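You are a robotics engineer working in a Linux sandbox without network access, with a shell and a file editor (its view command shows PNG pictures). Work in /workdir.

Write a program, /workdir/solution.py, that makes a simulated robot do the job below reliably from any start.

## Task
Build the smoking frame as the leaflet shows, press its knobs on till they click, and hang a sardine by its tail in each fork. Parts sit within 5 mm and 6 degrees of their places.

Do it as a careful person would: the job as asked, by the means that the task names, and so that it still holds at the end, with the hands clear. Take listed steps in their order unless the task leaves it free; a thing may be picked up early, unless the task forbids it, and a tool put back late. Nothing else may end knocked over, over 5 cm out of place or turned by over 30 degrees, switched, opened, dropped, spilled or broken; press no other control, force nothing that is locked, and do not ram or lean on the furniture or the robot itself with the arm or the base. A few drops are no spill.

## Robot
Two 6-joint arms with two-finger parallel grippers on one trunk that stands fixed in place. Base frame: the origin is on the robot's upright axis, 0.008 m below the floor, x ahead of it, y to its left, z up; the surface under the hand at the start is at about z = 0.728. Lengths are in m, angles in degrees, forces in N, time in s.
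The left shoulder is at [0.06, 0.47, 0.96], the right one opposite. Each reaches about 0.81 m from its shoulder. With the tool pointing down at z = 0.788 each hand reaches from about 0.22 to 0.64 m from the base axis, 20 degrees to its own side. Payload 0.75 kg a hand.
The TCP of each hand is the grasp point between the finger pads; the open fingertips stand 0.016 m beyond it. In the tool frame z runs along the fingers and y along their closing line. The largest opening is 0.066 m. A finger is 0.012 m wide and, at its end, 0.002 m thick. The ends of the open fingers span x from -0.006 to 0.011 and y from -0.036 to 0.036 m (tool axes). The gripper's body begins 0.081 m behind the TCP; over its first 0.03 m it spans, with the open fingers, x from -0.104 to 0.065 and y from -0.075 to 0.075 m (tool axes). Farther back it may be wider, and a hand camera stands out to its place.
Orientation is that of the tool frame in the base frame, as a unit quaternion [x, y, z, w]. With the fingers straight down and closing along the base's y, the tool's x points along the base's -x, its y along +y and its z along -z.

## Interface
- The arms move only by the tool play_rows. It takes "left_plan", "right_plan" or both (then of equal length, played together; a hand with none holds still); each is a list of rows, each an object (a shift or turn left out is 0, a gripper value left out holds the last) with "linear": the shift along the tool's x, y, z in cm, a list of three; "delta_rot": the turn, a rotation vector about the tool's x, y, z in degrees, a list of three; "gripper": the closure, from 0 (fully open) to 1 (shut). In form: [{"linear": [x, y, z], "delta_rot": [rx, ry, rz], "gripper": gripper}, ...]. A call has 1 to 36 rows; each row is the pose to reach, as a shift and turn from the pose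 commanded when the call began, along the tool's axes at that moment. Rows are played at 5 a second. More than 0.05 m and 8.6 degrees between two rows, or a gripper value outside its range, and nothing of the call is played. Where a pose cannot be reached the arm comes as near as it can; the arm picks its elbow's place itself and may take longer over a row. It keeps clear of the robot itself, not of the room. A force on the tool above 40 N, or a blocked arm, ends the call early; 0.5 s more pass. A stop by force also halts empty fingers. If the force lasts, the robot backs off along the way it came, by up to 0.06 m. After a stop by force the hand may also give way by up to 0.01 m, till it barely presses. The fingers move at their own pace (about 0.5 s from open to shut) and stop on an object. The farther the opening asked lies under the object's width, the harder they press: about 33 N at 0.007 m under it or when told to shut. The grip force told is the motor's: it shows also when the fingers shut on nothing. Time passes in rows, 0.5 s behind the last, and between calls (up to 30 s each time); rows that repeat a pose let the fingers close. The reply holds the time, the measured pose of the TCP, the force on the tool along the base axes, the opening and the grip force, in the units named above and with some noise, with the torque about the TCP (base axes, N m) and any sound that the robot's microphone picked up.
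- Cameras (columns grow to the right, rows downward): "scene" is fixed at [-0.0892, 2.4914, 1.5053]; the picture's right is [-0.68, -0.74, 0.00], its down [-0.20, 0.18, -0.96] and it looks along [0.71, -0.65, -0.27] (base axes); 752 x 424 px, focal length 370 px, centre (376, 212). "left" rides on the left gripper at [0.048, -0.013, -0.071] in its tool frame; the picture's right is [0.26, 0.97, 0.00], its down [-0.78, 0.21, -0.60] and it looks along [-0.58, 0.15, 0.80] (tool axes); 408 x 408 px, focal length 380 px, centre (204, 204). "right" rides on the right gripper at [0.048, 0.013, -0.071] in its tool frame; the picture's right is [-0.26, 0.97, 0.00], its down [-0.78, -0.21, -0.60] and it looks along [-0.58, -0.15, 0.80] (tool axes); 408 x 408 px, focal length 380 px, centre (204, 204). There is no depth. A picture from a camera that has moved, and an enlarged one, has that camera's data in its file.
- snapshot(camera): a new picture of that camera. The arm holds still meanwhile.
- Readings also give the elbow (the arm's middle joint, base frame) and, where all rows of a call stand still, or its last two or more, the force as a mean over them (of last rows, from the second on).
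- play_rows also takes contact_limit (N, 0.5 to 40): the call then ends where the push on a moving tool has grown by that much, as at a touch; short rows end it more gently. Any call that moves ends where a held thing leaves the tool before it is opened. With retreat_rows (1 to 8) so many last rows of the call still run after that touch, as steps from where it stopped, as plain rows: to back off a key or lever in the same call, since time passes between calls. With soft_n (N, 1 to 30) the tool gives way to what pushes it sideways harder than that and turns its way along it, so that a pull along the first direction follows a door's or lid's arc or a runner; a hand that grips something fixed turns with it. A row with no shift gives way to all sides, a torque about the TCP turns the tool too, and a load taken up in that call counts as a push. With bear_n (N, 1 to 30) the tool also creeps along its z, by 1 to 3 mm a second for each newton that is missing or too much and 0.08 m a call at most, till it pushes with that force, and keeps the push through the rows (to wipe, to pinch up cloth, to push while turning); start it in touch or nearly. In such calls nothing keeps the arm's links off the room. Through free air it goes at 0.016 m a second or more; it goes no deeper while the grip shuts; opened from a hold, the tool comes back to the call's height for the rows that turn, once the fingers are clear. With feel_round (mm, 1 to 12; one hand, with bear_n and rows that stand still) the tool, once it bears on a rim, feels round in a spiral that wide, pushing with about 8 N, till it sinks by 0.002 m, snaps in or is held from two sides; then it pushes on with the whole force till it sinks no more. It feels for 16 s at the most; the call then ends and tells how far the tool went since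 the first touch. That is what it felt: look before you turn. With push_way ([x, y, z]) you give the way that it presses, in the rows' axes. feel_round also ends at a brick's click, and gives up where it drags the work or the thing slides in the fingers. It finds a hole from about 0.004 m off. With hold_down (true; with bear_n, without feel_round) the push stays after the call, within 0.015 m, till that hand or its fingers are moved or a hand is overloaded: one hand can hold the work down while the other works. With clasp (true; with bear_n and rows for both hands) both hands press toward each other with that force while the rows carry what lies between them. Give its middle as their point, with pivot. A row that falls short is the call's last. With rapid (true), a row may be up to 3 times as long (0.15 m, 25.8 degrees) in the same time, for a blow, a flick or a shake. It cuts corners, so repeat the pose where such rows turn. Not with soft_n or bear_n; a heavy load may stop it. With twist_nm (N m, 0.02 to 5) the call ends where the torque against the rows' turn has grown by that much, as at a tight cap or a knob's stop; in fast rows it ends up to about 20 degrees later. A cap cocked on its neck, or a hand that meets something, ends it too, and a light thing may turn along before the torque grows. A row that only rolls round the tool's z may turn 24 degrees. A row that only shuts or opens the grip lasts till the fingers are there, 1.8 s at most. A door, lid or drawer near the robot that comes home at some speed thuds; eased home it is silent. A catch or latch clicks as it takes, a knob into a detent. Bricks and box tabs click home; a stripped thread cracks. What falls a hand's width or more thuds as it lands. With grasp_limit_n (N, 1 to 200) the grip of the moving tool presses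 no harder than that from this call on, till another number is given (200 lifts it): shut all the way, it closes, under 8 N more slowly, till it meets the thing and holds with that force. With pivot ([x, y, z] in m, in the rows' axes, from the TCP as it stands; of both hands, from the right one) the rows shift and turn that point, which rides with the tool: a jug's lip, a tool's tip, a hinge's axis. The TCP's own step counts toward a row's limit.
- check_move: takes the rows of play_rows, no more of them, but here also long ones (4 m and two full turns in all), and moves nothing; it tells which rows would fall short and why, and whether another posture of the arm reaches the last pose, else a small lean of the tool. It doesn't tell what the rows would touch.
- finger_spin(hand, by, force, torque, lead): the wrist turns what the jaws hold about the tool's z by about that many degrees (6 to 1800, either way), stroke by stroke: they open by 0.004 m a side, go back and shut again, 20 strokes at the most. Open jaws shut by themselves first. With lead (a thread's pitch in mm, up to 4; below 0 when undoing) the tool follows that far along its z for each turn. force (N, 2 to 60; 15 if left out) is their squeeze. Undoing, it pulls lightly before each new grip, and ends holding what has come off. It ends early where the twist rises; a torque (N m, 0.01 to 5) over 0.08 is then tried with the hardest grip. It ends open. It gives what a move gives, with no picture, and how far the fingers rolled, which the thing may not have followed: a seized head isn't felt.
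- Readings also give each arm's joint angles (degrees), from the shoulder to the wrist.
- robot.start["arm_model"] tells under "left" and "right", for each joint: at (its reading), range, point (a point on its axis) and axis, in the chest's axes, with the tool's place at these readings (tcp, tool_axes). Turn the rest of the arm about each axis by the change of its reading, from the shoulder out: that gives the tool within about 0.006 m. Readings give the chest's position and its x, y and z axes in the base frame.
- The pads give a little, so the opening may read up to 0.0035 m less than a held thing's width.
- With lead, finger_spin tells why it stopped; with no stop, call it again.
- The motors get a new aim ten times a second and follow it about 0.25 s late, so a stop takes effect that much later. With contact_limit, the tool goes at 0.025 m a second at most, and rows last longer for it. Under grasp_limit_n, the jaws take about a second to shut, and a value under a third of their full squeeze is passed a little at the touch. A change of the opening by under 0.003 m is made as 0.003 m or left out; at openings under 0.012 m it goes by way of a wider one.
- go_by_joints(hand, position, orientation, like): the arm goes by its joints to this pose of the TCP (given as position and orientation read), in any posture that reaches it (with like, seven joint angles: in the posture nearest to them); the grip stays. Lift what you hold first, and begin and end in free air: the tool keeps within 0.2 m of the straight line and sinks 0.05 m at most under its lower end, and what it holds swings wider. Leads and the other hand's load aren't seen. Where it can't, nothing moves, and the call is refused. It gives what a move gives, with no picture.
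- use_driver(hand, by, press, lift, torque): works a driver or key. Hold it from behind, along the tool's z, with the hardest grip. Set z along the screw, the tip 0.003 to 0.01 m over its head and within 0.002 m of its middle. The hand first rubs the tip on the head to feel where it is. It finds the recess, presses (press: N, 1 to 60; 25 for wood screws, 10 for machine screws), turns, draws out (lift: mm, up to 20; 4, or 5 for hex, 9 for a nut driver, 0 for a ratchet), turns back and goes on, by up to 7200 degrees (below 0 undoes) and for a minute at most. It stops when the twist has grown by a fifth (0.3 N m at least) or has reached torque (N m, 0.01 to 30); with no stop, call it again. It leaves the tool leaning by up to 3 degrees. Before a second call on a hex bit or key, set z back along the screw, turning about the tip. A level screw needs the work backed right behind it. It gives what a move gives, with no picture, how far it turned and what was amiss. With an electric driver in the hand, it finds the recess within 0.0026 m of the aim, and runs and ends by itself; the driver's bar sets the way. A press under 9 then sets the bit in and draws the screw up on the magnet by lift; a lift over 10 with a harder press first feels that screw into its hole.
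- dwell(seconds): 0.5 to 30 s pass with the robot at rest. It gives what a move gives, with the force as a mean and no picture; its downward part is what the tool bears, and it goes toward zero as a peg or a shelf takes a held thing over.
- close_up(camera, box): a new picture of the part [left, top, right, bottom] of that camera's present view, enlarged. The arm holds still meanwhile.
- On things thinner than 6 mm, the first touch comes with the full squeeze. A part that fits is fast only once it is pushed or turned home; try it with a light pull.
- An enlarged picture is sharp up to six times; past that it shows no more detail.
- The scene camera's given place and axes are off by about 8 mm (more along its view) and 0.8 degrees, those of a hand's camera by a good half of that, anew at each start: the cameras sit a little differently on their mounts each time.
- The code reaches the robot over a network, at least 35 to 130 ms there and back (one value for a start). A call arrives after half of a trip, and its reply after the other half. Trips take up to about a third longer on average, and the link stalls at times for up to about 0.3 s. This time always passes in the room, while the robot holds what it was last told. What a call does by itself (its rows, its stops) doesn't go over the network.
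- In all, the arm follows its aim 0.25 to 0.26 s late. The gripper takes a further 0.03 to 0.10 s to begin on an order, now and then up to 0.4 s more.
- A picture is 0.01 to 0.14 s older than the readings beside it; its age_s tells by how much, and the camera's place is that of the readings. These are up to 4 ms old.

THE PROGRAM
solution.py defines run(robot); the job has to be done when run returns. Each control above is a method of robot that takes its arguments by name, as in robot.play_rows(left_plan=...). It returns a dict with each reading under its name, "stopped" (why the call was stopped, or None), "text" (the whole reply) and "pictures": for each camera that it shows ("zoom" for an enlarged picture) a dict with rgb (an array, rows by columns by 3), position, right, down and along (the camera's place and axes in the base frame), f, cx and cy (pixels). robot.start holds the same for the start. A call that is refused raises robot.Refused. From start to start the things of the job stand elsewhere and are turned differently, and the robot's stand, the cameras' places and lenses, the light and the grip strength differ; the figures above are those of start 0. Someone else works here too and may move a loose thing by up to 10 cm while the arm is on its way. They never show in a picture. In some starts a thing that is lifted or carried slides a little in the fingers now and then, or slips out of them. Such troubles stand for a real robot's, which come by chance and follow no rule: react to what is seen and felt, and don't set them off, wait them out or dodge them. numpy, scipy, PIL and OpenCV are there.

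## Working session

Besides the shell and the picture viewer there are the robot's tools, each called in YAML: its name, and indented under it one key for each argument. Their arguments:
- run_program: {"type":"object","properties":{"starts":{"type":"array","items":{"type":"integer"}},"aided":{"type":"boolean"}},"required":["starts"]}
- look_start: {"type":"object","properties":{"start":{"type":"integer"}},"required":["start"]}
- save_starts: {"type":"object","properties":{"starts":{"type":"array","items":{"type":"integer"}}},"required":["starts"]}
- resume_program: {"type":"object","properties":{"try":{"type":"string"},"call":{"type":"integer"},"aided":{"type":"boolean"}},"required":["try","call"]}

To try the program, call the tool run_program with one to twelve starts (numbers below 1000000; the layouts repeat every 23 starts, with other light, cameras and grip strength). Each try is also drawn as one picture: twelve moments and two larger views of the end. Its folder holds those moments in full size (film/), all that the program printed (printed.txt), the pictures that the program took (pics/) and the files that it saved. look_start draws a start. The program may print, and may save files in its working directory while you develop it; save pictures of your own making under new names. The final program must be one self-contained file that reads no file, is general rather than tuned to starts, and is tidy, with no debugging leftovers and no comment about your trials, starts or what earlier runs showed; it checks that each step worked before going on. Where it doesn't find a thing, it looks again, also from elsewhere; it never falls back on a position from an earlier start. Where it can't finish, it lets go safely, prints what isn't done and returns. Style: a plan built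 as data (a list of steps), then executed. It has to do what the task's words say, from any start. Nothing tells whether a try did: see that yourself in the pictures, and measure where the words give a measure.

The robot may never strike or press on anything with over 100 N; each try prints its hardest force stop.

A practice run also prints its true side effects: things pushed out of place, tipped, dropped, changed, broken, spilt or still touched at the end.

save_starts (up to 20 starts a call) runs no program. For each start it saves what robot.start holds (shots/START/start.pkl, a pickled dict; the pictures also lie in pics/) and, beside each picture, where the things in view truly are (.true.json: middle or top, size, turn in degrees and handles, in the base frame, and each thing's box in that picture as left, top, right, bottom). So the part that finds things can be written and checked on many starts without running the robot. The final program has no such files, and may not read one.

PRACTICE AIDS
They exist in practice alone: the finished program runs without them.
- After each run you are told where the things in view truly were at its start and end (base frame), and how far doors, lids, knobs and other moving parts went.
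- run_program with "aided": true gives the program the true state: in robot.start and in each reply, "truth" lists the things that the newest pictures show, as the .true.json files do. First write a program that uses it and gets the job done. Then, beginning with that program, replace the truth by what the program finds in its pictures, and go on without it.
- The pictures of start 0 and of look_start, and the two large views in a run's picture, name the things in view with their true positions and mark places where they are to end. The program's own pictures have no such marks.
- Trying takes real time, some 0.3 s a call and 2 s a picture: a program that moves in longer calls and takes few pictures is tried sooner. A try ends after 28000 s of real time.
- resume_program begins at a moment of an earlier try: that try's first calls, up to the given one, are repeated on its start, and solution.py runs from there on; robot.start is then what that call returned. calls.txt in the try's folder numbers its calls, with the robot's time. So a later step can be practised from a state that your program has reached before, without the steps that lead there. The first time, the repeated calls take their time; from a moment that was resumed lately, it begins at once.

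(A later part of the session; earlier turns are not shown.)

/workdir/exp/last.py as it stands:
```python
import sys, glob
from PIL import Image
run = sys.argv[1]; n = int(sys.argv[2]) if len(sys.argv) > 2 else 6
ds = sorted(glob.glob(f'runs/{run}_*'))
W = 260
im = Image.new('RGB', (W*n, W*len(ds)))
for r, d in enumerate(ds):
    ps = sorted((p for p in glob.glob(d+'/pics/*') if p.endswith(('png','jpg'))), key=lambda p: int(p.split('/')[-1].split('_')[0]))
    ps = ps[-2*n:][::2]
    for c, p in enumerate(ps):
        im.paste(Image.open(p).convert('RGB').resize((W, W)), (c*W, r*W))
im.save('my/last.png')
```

View /workdir/my/last.png

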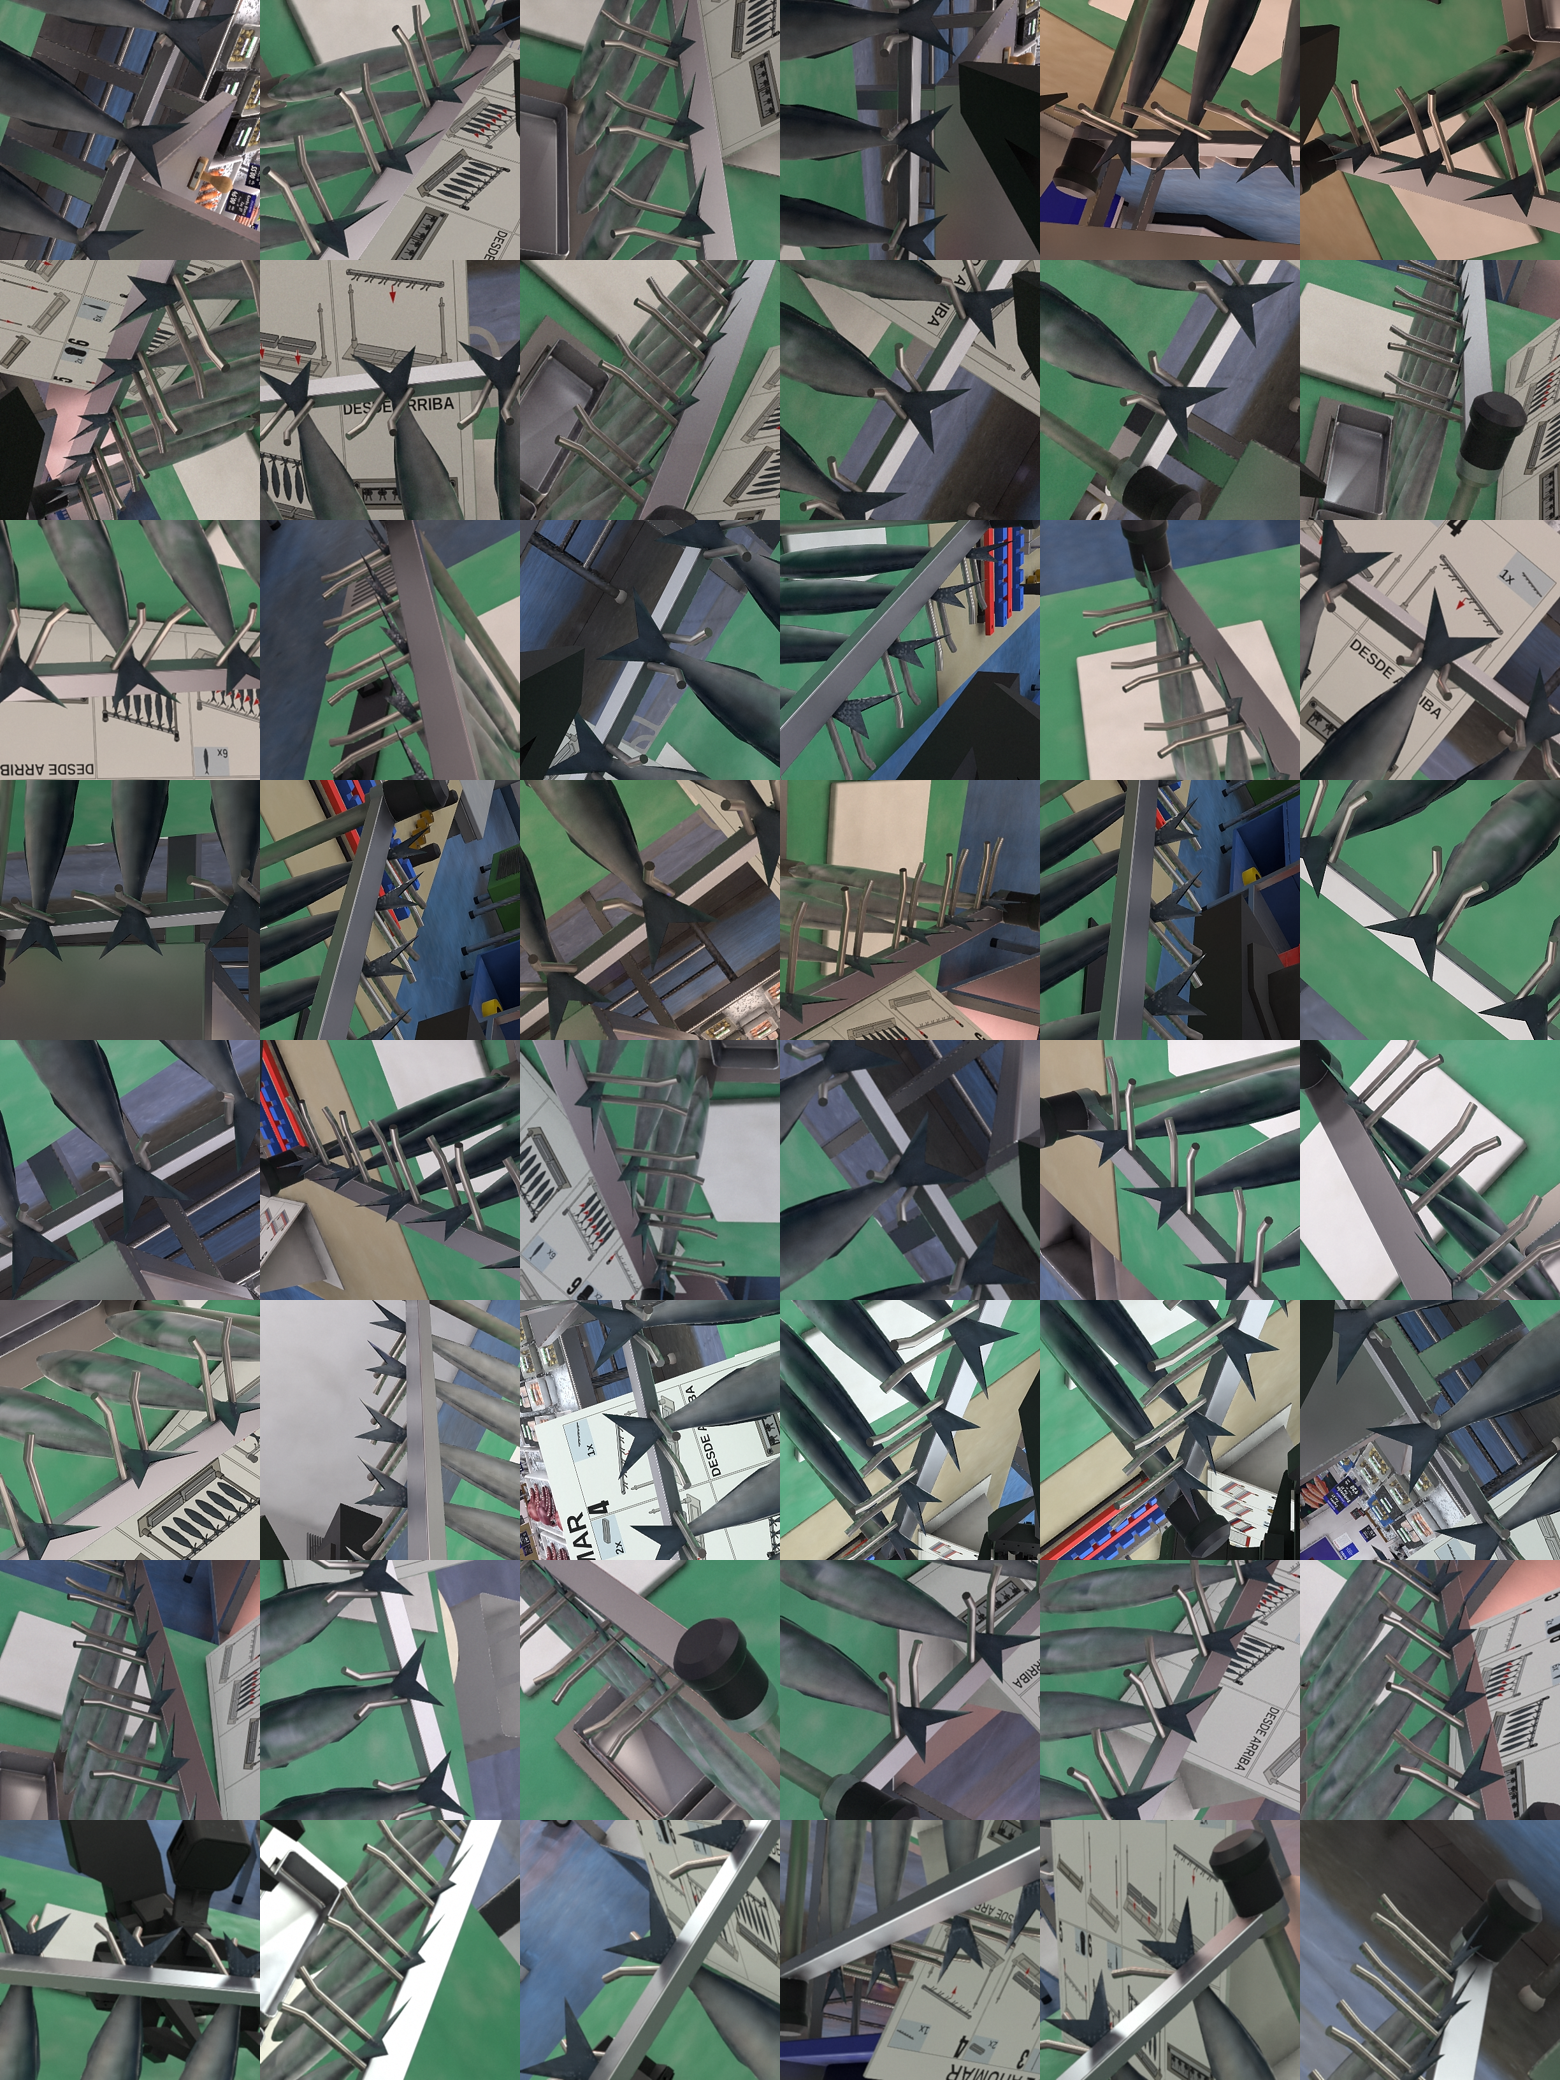

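run_program:
  starts: [510002,510021,510022,510023,510024,510025,510026,510027]

```text
start 510002: the program ran to its end; ended at 1944 s after 868 calls; force stops 0; side effects: none; picture: runs/074_start510002/film.png
truly, at the start (base frame, m): frame base middle [0.582, -0.128, 0.736], turned -98.0 degrees; frame post middle [0.342, 0.222, 0.736], turned -10.0 degrees; drip trough middle [0.467, -0.031, 0.73], turned -93.0 degrees; frame post middle [0.311, -0.454, 0.736], turned 177.0 degrees; drip trough middle [0.408, -0.248, 0.73], turned -86.0 degrees; fork bar middle [0.321, -0.115, 0.737], turned -93.0 degrees; brined sardine middle [0.463, 0.325, 0.737], turned 76.0 degrees; brined sardine middle [0.55, 0.246, 0.737], turned 88.0 degrees; brined sardine middle [0.616, 0.246, 0.737], turned 91.0 degrees; brined sardine middle [0.494, -0.532, 0.737], turned -72.0 degrees; brined sardine middle [0.558, -0.515, 0.737], turned -77.0 degrees; brined sardine middle [0.691, -0.49, 0.731], turned -165.0 degrees; lock knob middle [0.473, 0.085, 0.733], turned 166.0 degrees; lock knob middle [0.381, -0.368, 0.733], turned -99.0 degrees; post cradle middle [0.311, -0.441, 0.727], turned -93.0 degrees; post cradle middle [0.339, 0.21, 0.727], turned -100.0 degrees
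truly, at the end (base frame, m): frame base middle [0.582, -0.128, 0.736], turned -98.0 degrees; frame post middle [0.638, 0.055, 0.843], turned 172.0 degrees; drip trough middle [0.583, -0.041, 0.738], turned -98.0 degrees; drip trough middle [0.559, -0.213, 0.738], turned -98.0 degrees; fork bar middle [0.588, -0.129, 0.941], turned -98.0 degrees; brined sardine middle [0.618, 0.013, 0.872], turned -9.0 degrees; brined sardine middle [0.582, -0.216, 0.872], turned -31.0 degrees; brined sardine middle [0.594, -0.159, 0.872], turned -27.0 degrees; brined sardine middle [0.609, -0.044, 0.872], turned -26.0 degrees; brined sardine middle [0.602, -0.102, 0.872], turned -26.0 degrees; brined sardine middle [0.579, -0.274, 0.872], turned -16.0 degrees; lock knob middle [0.636, 0.056, 0.96], turned -152.0 degrees

start 510021: the program ran to its end; ended at 2296 s after 1024 calls; force stops 0; side effects: none; picture: runs/074_start510021/film.png
truly, at the start (base frame, m): frame base middle [0.576, 0.139, 0.743], turned -91.0 degrees; frame post middle [0.346, 0.477, 0.742], turned 6.0 degrees; drip trough middle [0.453, 0.26, 0.736], turned -91.0 degrees; frame post middle [0.366, -0.205, 0.742], turned 175.0 degrees; drip trough middle [0.458, 0.008, 0.736], turned -87.0 degrees; fork bar middle [0.365, 0.138, 0.744], turned -90.0 degrees; brined sardine middle [0.499, 0.505, 0.743], turned 89.0 degrees; brined sardine middle [0.565, 0.5, 0.743], turned 84.0 degrees; brined sardine middle [0.68, 0.433, 0.733], turned -95.0 degrees; brined sardine middle [0.525, -0.294, 0.743], turned -130.0 degrees; brined sardine middle [0.643, -0.235, 0.743], turned -103.0 degrees; brined sardine middle [0.733, -0.237, 0.743], turned -124.0 degrees; lock knob middle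 [0.421, 0.411, 0.74], turned 118.0 degrees; lock knob middle [0.491, -0.148, 0.74], turned -64.0 degrees; clamp strip middle [0.498, -0.671, 0.741], turned 0.0 degrees; strip rest middle [0.498, -0.752, 0.73], turned -90.0 degrees
truly, at the end (base frame, m): frame base middle [0.576, 0.139, 0.743], turned -91.0 degrees; frame post middle [0.611, 0.328, 0.85], turned 178.0 degrees; drip trough middle [0.567, 0.225, 0.744], turned -92.0 degrees; frame post middle [0.602, -0.052, 0.85], turned 18.0 degrees; drip trough middle [0.563, 0.052, 0.744], turned -92.0 degrees; fork bar middle [0.582, 0.139, 0.947], turned -91.0 degrees; brined sardine middle [0.594, 0.168, 0.878], turned -11.0 degrees; brined sardine middle [0.597, 0.284, 0.878], turned -14.0 degrees; brined sardine middle [0.592, 0.11, 0.878], turned -16.0 degrees; brined sardine middle [0.589, -0.006, 0.878], turned -13.0 degrees; brined sardine middle [0.587, 0.052, 0.879], turned -40.0 degrees; brined sardine middle [0.595, 0.226, 0.878], turned -27.0 degrees; lock knob middle [0.609, 0.328, 0.966], turned 47.0 degrees; lock knob middle [0.6, -0.051, 0.966], turned -94.0 degrees

start 510022: the program ran to its end; ended at 2069 s after 951 calls; force stops 0; side effects: none; picture: runs/074_start510022/film.png
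truly, at the start (base frame, m): frame base middle [0.584, -0.123, 0.742], turned -100.0 degrees; frame post middle [0.362, 0.246, 0.741], turned -12.0 degrees; drip trough middle [0.449, -0.018, 0.735], turned -93.0 degrees; drip trough middle [0.437, -0.201, 0.735], turned -106.0 degrees; fork bar middle [0.348, -0.1, 0.743], turned -96.0 degrees; brined sardine middle [0.502, 0.294, 0.742], turned 76.0 degrees; brined sardine middle [0.565, 0.276, 0.742], turned 71.0 degrees; brined sardine middle [0.699, 0.322, 0.732], turned 77.0 degrees; brined sardine middle [0.415, -0.486, 0.742], turned -97.0 degrees; brined sardine middle [0.48, -0.497, 0.742], turned -102.0 degrees; brined sardine middle [0.738, -0.428, 0.732], turned 54.0 degrees; lock knob middle [0.432, 0.128, 0.739], turned 42.0 degrees; lock knob middle [0.419, -0.335, 0.739], turned -158.0 degrees; bar rest middle [0.368, -0.102, 0.73], turned -96.0 degrees; post cradle middle [0.311, -0.436, 0.732], turned -82.0 degrees; post cradle middle [0.359, 0.234, 0.732], turned -102.0 degrees
truly, at the end (base frame, m): frame base middle [0.584, -0.123, 0.742], turned -100.0 degrees; frame post middle [0.648, 0.058, 0.849], turned 170.0 degrees; drip trough middle [0.589, -0.036, 0.743], turned -100.0 degrees; drip trough middle [0.559, -0.205, 0.743], turned -100.0 degrees; fork bar middle [0.59, -0.125, 0.947], turned -100.0 degrees; brined sardine middle [0.627, 0.016, 0.878], turned -110.0 degrees; brined sardine middle [0.595, -0.155, 0.878], turned -27.0 degrees; brined sardine middle [0.616, -0.041, 0.878], turned -16.0 degrees; brined sardine middle [0.584, -0.212, 0.878], turned 2.0 degrees; brined sardine middle [0.574, -0.269, 0.878], turned -17.0 degrees; brined sardine middle [0.6, -0.097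, 0.878], turned -43.0 degrees
the trough at +86 mm along the frame: the trough is not to be seen where it was expected

start 510023: the program ran to its end; ended at 2522 s after 1091 calls; force stops 0; side effects: none; picture: runs/074_start510023/film.png
truly, at the start (base frame, m): frame base middle [0.652, 0.277, 0.748], turned 81.0 degrees; frame post middle [0.437, 0.645, 0.748], turned -1.0 degrees; drip trough middle [0.527, 0.424, 0.742], turned -93.0 degrees; frame post middle [0.329, -0.043, 0.748], turned 174.0 degrees; drip trough middle [0.5, 0.213, 0.742], turned -88.0 degrees; fork bar middle [0.396, 0.295, 0.749], turned -97.0 degrees; brined sardine middle [0.586, 0.652, 0.749], turned 82.0 degrees; brined sardine middle [0.651, 0.639, 0.749], turned 77.0 degrees; brined sardine middle [0.716, 0.626, 0.749], turned 80.0 degrees; brined sardine middle [0.533, -0.04, 0.749], turned -106.0 degrees; brined sardine middle [0.615, -0.091, 0.749], turned -109.0 degrees; brined sardine middle [0.776, -0.111, 0.742], turned -14.0 degrees; lock knob middle [0.501, 0.617, 0.745], turned -110.0 degrees; lock knob middle [0.402, 0.033, 0.745], turned 169.0 degrees; post cradle middle [0.329, -0.031, 0.739], turned -96.0 degrees; bar rest middle [0.416, 0.293, 0.737], turned -97.0 degrees
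truly, at the end (base frame, m): frame base middle [0.652, 0.277, 0.748], turned 81.0 degrees; frame post middle [0.592, 0.094, 0.855], turned 150.0 degrees; drip trough middle [0.647, 0.19, 0.75], turned 81.0 degrees; frame post middle [0.652, 0.469, 0.855], turned -32.0 degrees; drip trough middle [0.675, 0.359, 0.75], turned -98.0 degrees; fork bar middle [0.645, 0.278, 0.953], turned 81.0 degrees; brined sardine middle [0.658, 0.423, 0.884], turned 168.0 degrees; brined sardine middle [0.611, 0.136, 0.884], turned 154.0 degrees; brined sardine middle [0.651, 0.365, 0.884], turned 158.0 degrees; brined sardine middle [0.639, 0.308, 0.884], turned 176.0 degrees; brined sardine middle [0.63, 0.251, 0.884], turned 168.0 degrees; brined sardine middle [0.621, 0.194, 0.884], turned 171.0 degrees
the trough at +86 mm along the frame: stopped in row 6 (left hand): the held thing left the tool; the commanded pose is now the measured one

start 510024: the program ran to its end; ended at 1921 s after 834 calls; force stops 0; side effects: none; picture: runs/074_start510024/film.png
truly, at the start (base frame, m): frame base middle [0.587, -0.523, 0.732], turned -19.0 degrees; frame post middle [0.245, -0.002, 0.731], turned -11.0 degrees; drip trough middle [0.373, -0.262, 0.725], turned -175.0 degrees; drip trough middle [0.317, -0.512, 0.725], turned -102.0 degrees; fork bar middle [0.219, -0.38, 0.733], turned -96.0 degrees; brined sardine middle [0.421, -0.032, 0.732], turned -87.0 degrees; brined sardine middle [0.481, -0.081, 0.732], turned 85.0 degrees; brined sardine middle [0.547, -0.085, 0.732], turned 88.0 degrees; brined sardine middle [0.314, -0.76, 0.732], turned -96.0 degrees; brined sardine middle [0.379, -0.769, 0.732], turned -101.0 degrees; brined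 sardine middle [0.549, -0.772, 0.722], turned 87.0 degrees; lock knob middle [0.312, -0.074, 0.729], turned -68.0 degrees; lock knob middle [0.255, -0.648, 0.729], turned -92.0 degrees; post cradle middle [0.242, -0.014, 0.722], turned -101.0 degrees; bar rest middle [0.239, -0.383, 0.72], turned -96.0 degrees; brining board middle [0.481, -0.083, 0.718], turned -93.0 degrees
truly, at the end (base frame, m): frame base middle [0.515, -0.5, 0.732], turned -50.0 degrees; frame post middle [0.661, -0.625, 0.839], turned 161.0 degrees; drip trough middle [0.564, -0.573, 0.733], turned 130.0 degrees; frame post middle [0.415, -0.335, 0.839], turned 39.0 degrees; drip trough middle [0.453, -0.441, 0.733], turned 130.0 degrees; fork bar middle [0.52, -0.496, 0.937], turned -50.0 degrees; brined sardine middle [0.434, -0.379, 0.868], turned 53.0 degrees; brined sardine middle [0.584, -0.556, 0.868], turned 26.0 degrees; brined sardine middle [0.51, -0.467, 0.868], turned 87.0 degrees; brined sardine middle [0.472, -0.423, 0.868], turned 45.0 degrees; brined sardine middle [0.544, -0.513, 0.868], turned -97.0 degrees; brined sardine middle [0.622, -0.6, 0.868], turned 40.0 degrees; lock knob middle [0.66, -0.626, 0.955], turned 170.0 degrees; lock knob middle [0.414, -0.337, 0.955], turned -82.0 degrees
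the fork bar at +0 mm along the frame: it has shifted in the hand

start 510025: the program ran to its end; ended at 1691 s after 778 calls; force stops 0; side effects: none; picture: runs/074_start510025/film.png
truly, at the start (base frame, m): frame base middle [0.582, -0.128, 0.732], turned -98.0 degrees; frame post middle [0.342, 0.222, 0.732], turned -10.0 degrees; drip trough middle [0.467, -0.031, 0.726], turned -93.0 degrees; frame post middle [0.311, -0.454, 0.732], turned 177.0 degrees; drip trough middle [0.408, -0.248, 0.726], turned -86.0 degrees; fork bar middle [0.321, -0.115, 0.733], turned -93.0 degrees; brined sardine middle [0.463, 0.325, 0.733], turned 76.0 degrees; brined sardine middle [0.55, 0.246, 0.733], turned 88.0 degrees; brined sardine middle [0.616, 0.246, 0.733], turned 91.0 degrees; brined sardine middle [0.494, -0.532, 0.733], turned -72.0 degrees; brined sardine middle [0.558, -0.515, 0.733], turned -77.0 degrees; brined sardine middle [0.691, -0.49, 0.727], turned -165.0 degrees; lock knob middle [0.473, 0.085, 0.729], turned 166.0 degrees; lock knob middle [0.381, -0.368, 0.729], turned -99.0 degrees; bar rest middle [0.342, -0.116, 0.721], turned -93.0 degrees; post cradle middle [0.339, 0.21, 0.723], turned -100.0 degrees
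truly, at the end (base frame, m): frame base middle [0.582, -0.128, 0.732], turned -98.0 degrees; drip trough middle [0.583, -0.041, 0.734], turned -98.0 degrees; frame post middle [0.585, -0.321, 0.839], turned 12.0 degrees; drip trough middle [0.559, -0.212, 0.734], turned -98.0 degrees; fork bar middle [0.588, -0.13, 0.937], turned -98.0 degrees; brined sardine middle [0.618, 0.013, 0.868], turned -10.0 degrees; brined sardine middle [0.592, -0.16, 0.868], turned -8.0 degrees; brined sardine middle [0.579, -0.216, 0.869], turned -11.0 degrees; brined sardine middle [0.61, -0.045, 0.868], turned -8.0 degrees; brined sardine middle [0.577, -0.275, 0.868], turned -2.0 degrees; brined sardine middle [0.597, -0.102, 0.868], turned -19.0 degrees; lock knob middle [0.637, 0.056, 0.956], turned 145.0 degrees; lock knob middle [0.584, -0.321, 0.956], turned -19.0 degrees

start 510026: the program ran to its end; ended at 1714 s after 772 calls; force stops 0; side effects: none; picture: runs/074_start510026/film.png
truly, at the start (base frame, m): frame base middle [0.536, 0.065, 0.729], turned -90.0 degrees; frame post middle [0.341, 0.451, 0.728], turned -12.0 degrees; drip trough middle [0.414, 0.168, 0.722], turned -97.0 degrees; frame post middle [0.282, -0.312, 0.728], turned -176.0 degrees; drip trough middle [0.416, -0.042, 0.722], turned -96.0 degrees; fork bar middle [0.322, 0.063, 0.73], turned -92.0 degrees; brined sardine middle [0.567, 0.448, 0.73], turned 90.0 degrees; brined sardine middle [0.624, 0.516, 0.73], turned 96.0 degrees; brined sardine middle [0.451, -0.337, 0.73], turned -85.0 degrees; brined sardine middle [0.517, -0.335, 0.73], turned -90.0 degrees; brined sardine middle [0.663, -0.338, 0.724], turned -11.0 degrees; lock knob middle [0.44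, 0.291, 0.726], turned -58.0 degrees; lock knob middle [0.356, -0.186, 0.726], turned -174.0 degrees; bar rest middle [0.342, 0.063, 0.717], turned -92.0 degrees; post cradle middle [0.337, 0.439, 0.719], turned -102.0 degrees; post cradle middle [0.28, -0.299, 0.719], turned -86.0 degrees
truly, at the end (base frame, m): frame base middle [0.536, 0.065, 0.729], turned -90.0 degrees; drip trough middle [0.526, 0.151, 0.73], turned -90.0 degrees; frame post middle [0.568, -0.125, 0.836], turned 40.0 degrees; drip trough middle [0.525, -0.022, 0.73], turned -90.0 degrees; fork bar middle [0.543, 0.065, 0.934], turned -90.0 degrees; brined sardine middle [0.553, 0.152, 0.865], turned 13.0 degrees; brined sardine middle [0.553, 0.094, 0.865], turned 9.0 degrees; brined sardine middle [0.553, 0.21, 0.865], turned 25.0 degrees; brined sardine middle [0.551, 0.037, 0.865], turned -29.0 degrees; brined sardine middle [0.554, -0.021, 0.865], turned -15.0 degrees; brined sardine middle [0.554, -0.08, 0.865], turned 14.0 degrees; lock knob middle [0.567, -0.125, 0.952], turned -120.0 degrees
the trough at -86 mm along the frame: it lies elsewhere
the trough at -86 mm along the frame: it has shifted in the hand

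start 510027: the program ran to its end; ended at 2716 s after 1134 calls; force stops 0; side effects: none; picture: runs/074_start510027/film.png
truly, at the start (base frame, m): frame base middle [0.555, 0.224, 0.748], turned 97.0 degrees; frame post middle [0.317, 0.601, 0.748], turned -11.0 degrees; drip trough middle [0.42, 0.33, 0.742], turned -88.0 degrees; frame post middle [0.32, -0.101, 0.748], turned 175.0 degrees; drip trough middle [0.423, 0.148, 0.742], turned -93.0 degrees; fork bar middle [0.329, 0.239, 0.75], turned -91.0 degrees; brined sardine middle [0.474, 0.602, 0.749], turned 76.0 degrees; brined sardine middle [0.608, 0.582, 0.749], turned 88.0 degrees; brined sardine middle [0.483, -0.195, 0.749], turned -98.0 degrees; brined sardine middle [0.571, -0.187, 0.749], turned 98.0 degrees; brined sardine middle [0.668, -0.167, 0.743], turned 96.0 degrees; lock knob middle [0.387, 0.498, 0.745], turned -82.0 degrees; lock knob middle [0.384, -0.001, 0.745], turned -102.0 degrees; post cradle middle [0.32, -0.088, 0.739], turned -95.0 degrees; bar rest middle [0.35, 0.239, 0.737], turned -91.0 degrees; brining board middle [0.556, -0.123, 0.735], turned -85.0 degrees
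truly, at the end (base frame, m): frame base middle [0.555, 0.224, 0.748], turned 97.0 degrees; frame post middle [0.502, 0.409, 0.855], turned -174.0 degrees; drip trough middle [0.576, 0.139, 0.75], turned 97.0 degrees; frame post middle [0.548, 0.031, 0.855], turned 27.0 degrees; drip trough middle [0.554, 0.309, 0.75], turned -83.0 degrees; fork bar middle [0.549, 0.223, 0.953], turned 97.0 degrees; brined sardine middle [0.535, 0.25, 0.884], turned -180.0 degrees; brined sardine middle [0.521, 0.366, 0.884], turned -161.0 degrees; brined sardine middle [0.556, 0.078, 0.884], turned 166.0 degrees; brined sardine middle [0.528, 0.308, 0.884], turned -172.0 degrees; brined sardine middle [0.541, 0.193, 0.884], turned 138.0 degrees; brined sardine middle [0.553, 0.136, 0.885], turned 147.0 degrees; lock knob middle [0.504, 0.409, 0.972], turned -85.0 degrees; lock knob middle [0.55, 0.032, 0.972], turned -46.0 degrees
```

```bash
cd /workdir && python3 exp/last.py 074 2>&1 | tail -3; df -h . | tail -1; sed -n 1,60p solution.py
```

```text
/dev/vda        252G   17G   65G  21% /
"""Build the smoking frame, press its knobs on till they click, and hang a sardine by its tail in each fork.

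The arms first calibrate their joints and cameras on the frame's base, and find all things by fitting
their shapes to pictures. Then the steps of PLAN are executed in order. In each, one hand carries a thing
while the other hand's camera measures it against its place, before it goes in and after it is let go.
A step that fails is tried again, once whatever has moved or fallen has been found anew.
"""

import collections
import contextlib
import copy
import functools
import itertools
import math
import re

import cv2
import numpy as np
from scipy import linalg, ndimage, optimize
from scipy.spatial import ConvexHull
from scipy.spatial.distance import cdist
from scipy.spatial.transform import Rotation

# ---------------------------------------------------------------------------
# Geometry: poses are 4 x 4 matrices, lengths are metres, angles are radians
# ---------------------------------------------------------------------------

MM = 0.001
DEG = math.pi / 180
EX, EY, EZ = np.eye(3)


def vec(*values):
    return np.array(values, float)


def norm(v):
    return np.linalg.norm(v, axis=-1)


def unit(v):
    v = np.asarray(v, float)
    return v / np.maximum(np.linalg.norm(v, axis=-1, keepdims=True), 1e-12)


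def wrap(angle, period=2 * math.pi):
    return (angle + period / 2) % period - period / 2


def rot(vector):
    return cv2.Rodrigues(np.asarray(vector, float))[0]


def rotvec(matrix):
    return Rotation.from_matrix(matrix[:3, :3]).as_rotvec()


def pose(position=(0, 0, 0), rotation=None):
    T = np.eye(4)
    T[:3, 3] = position
```

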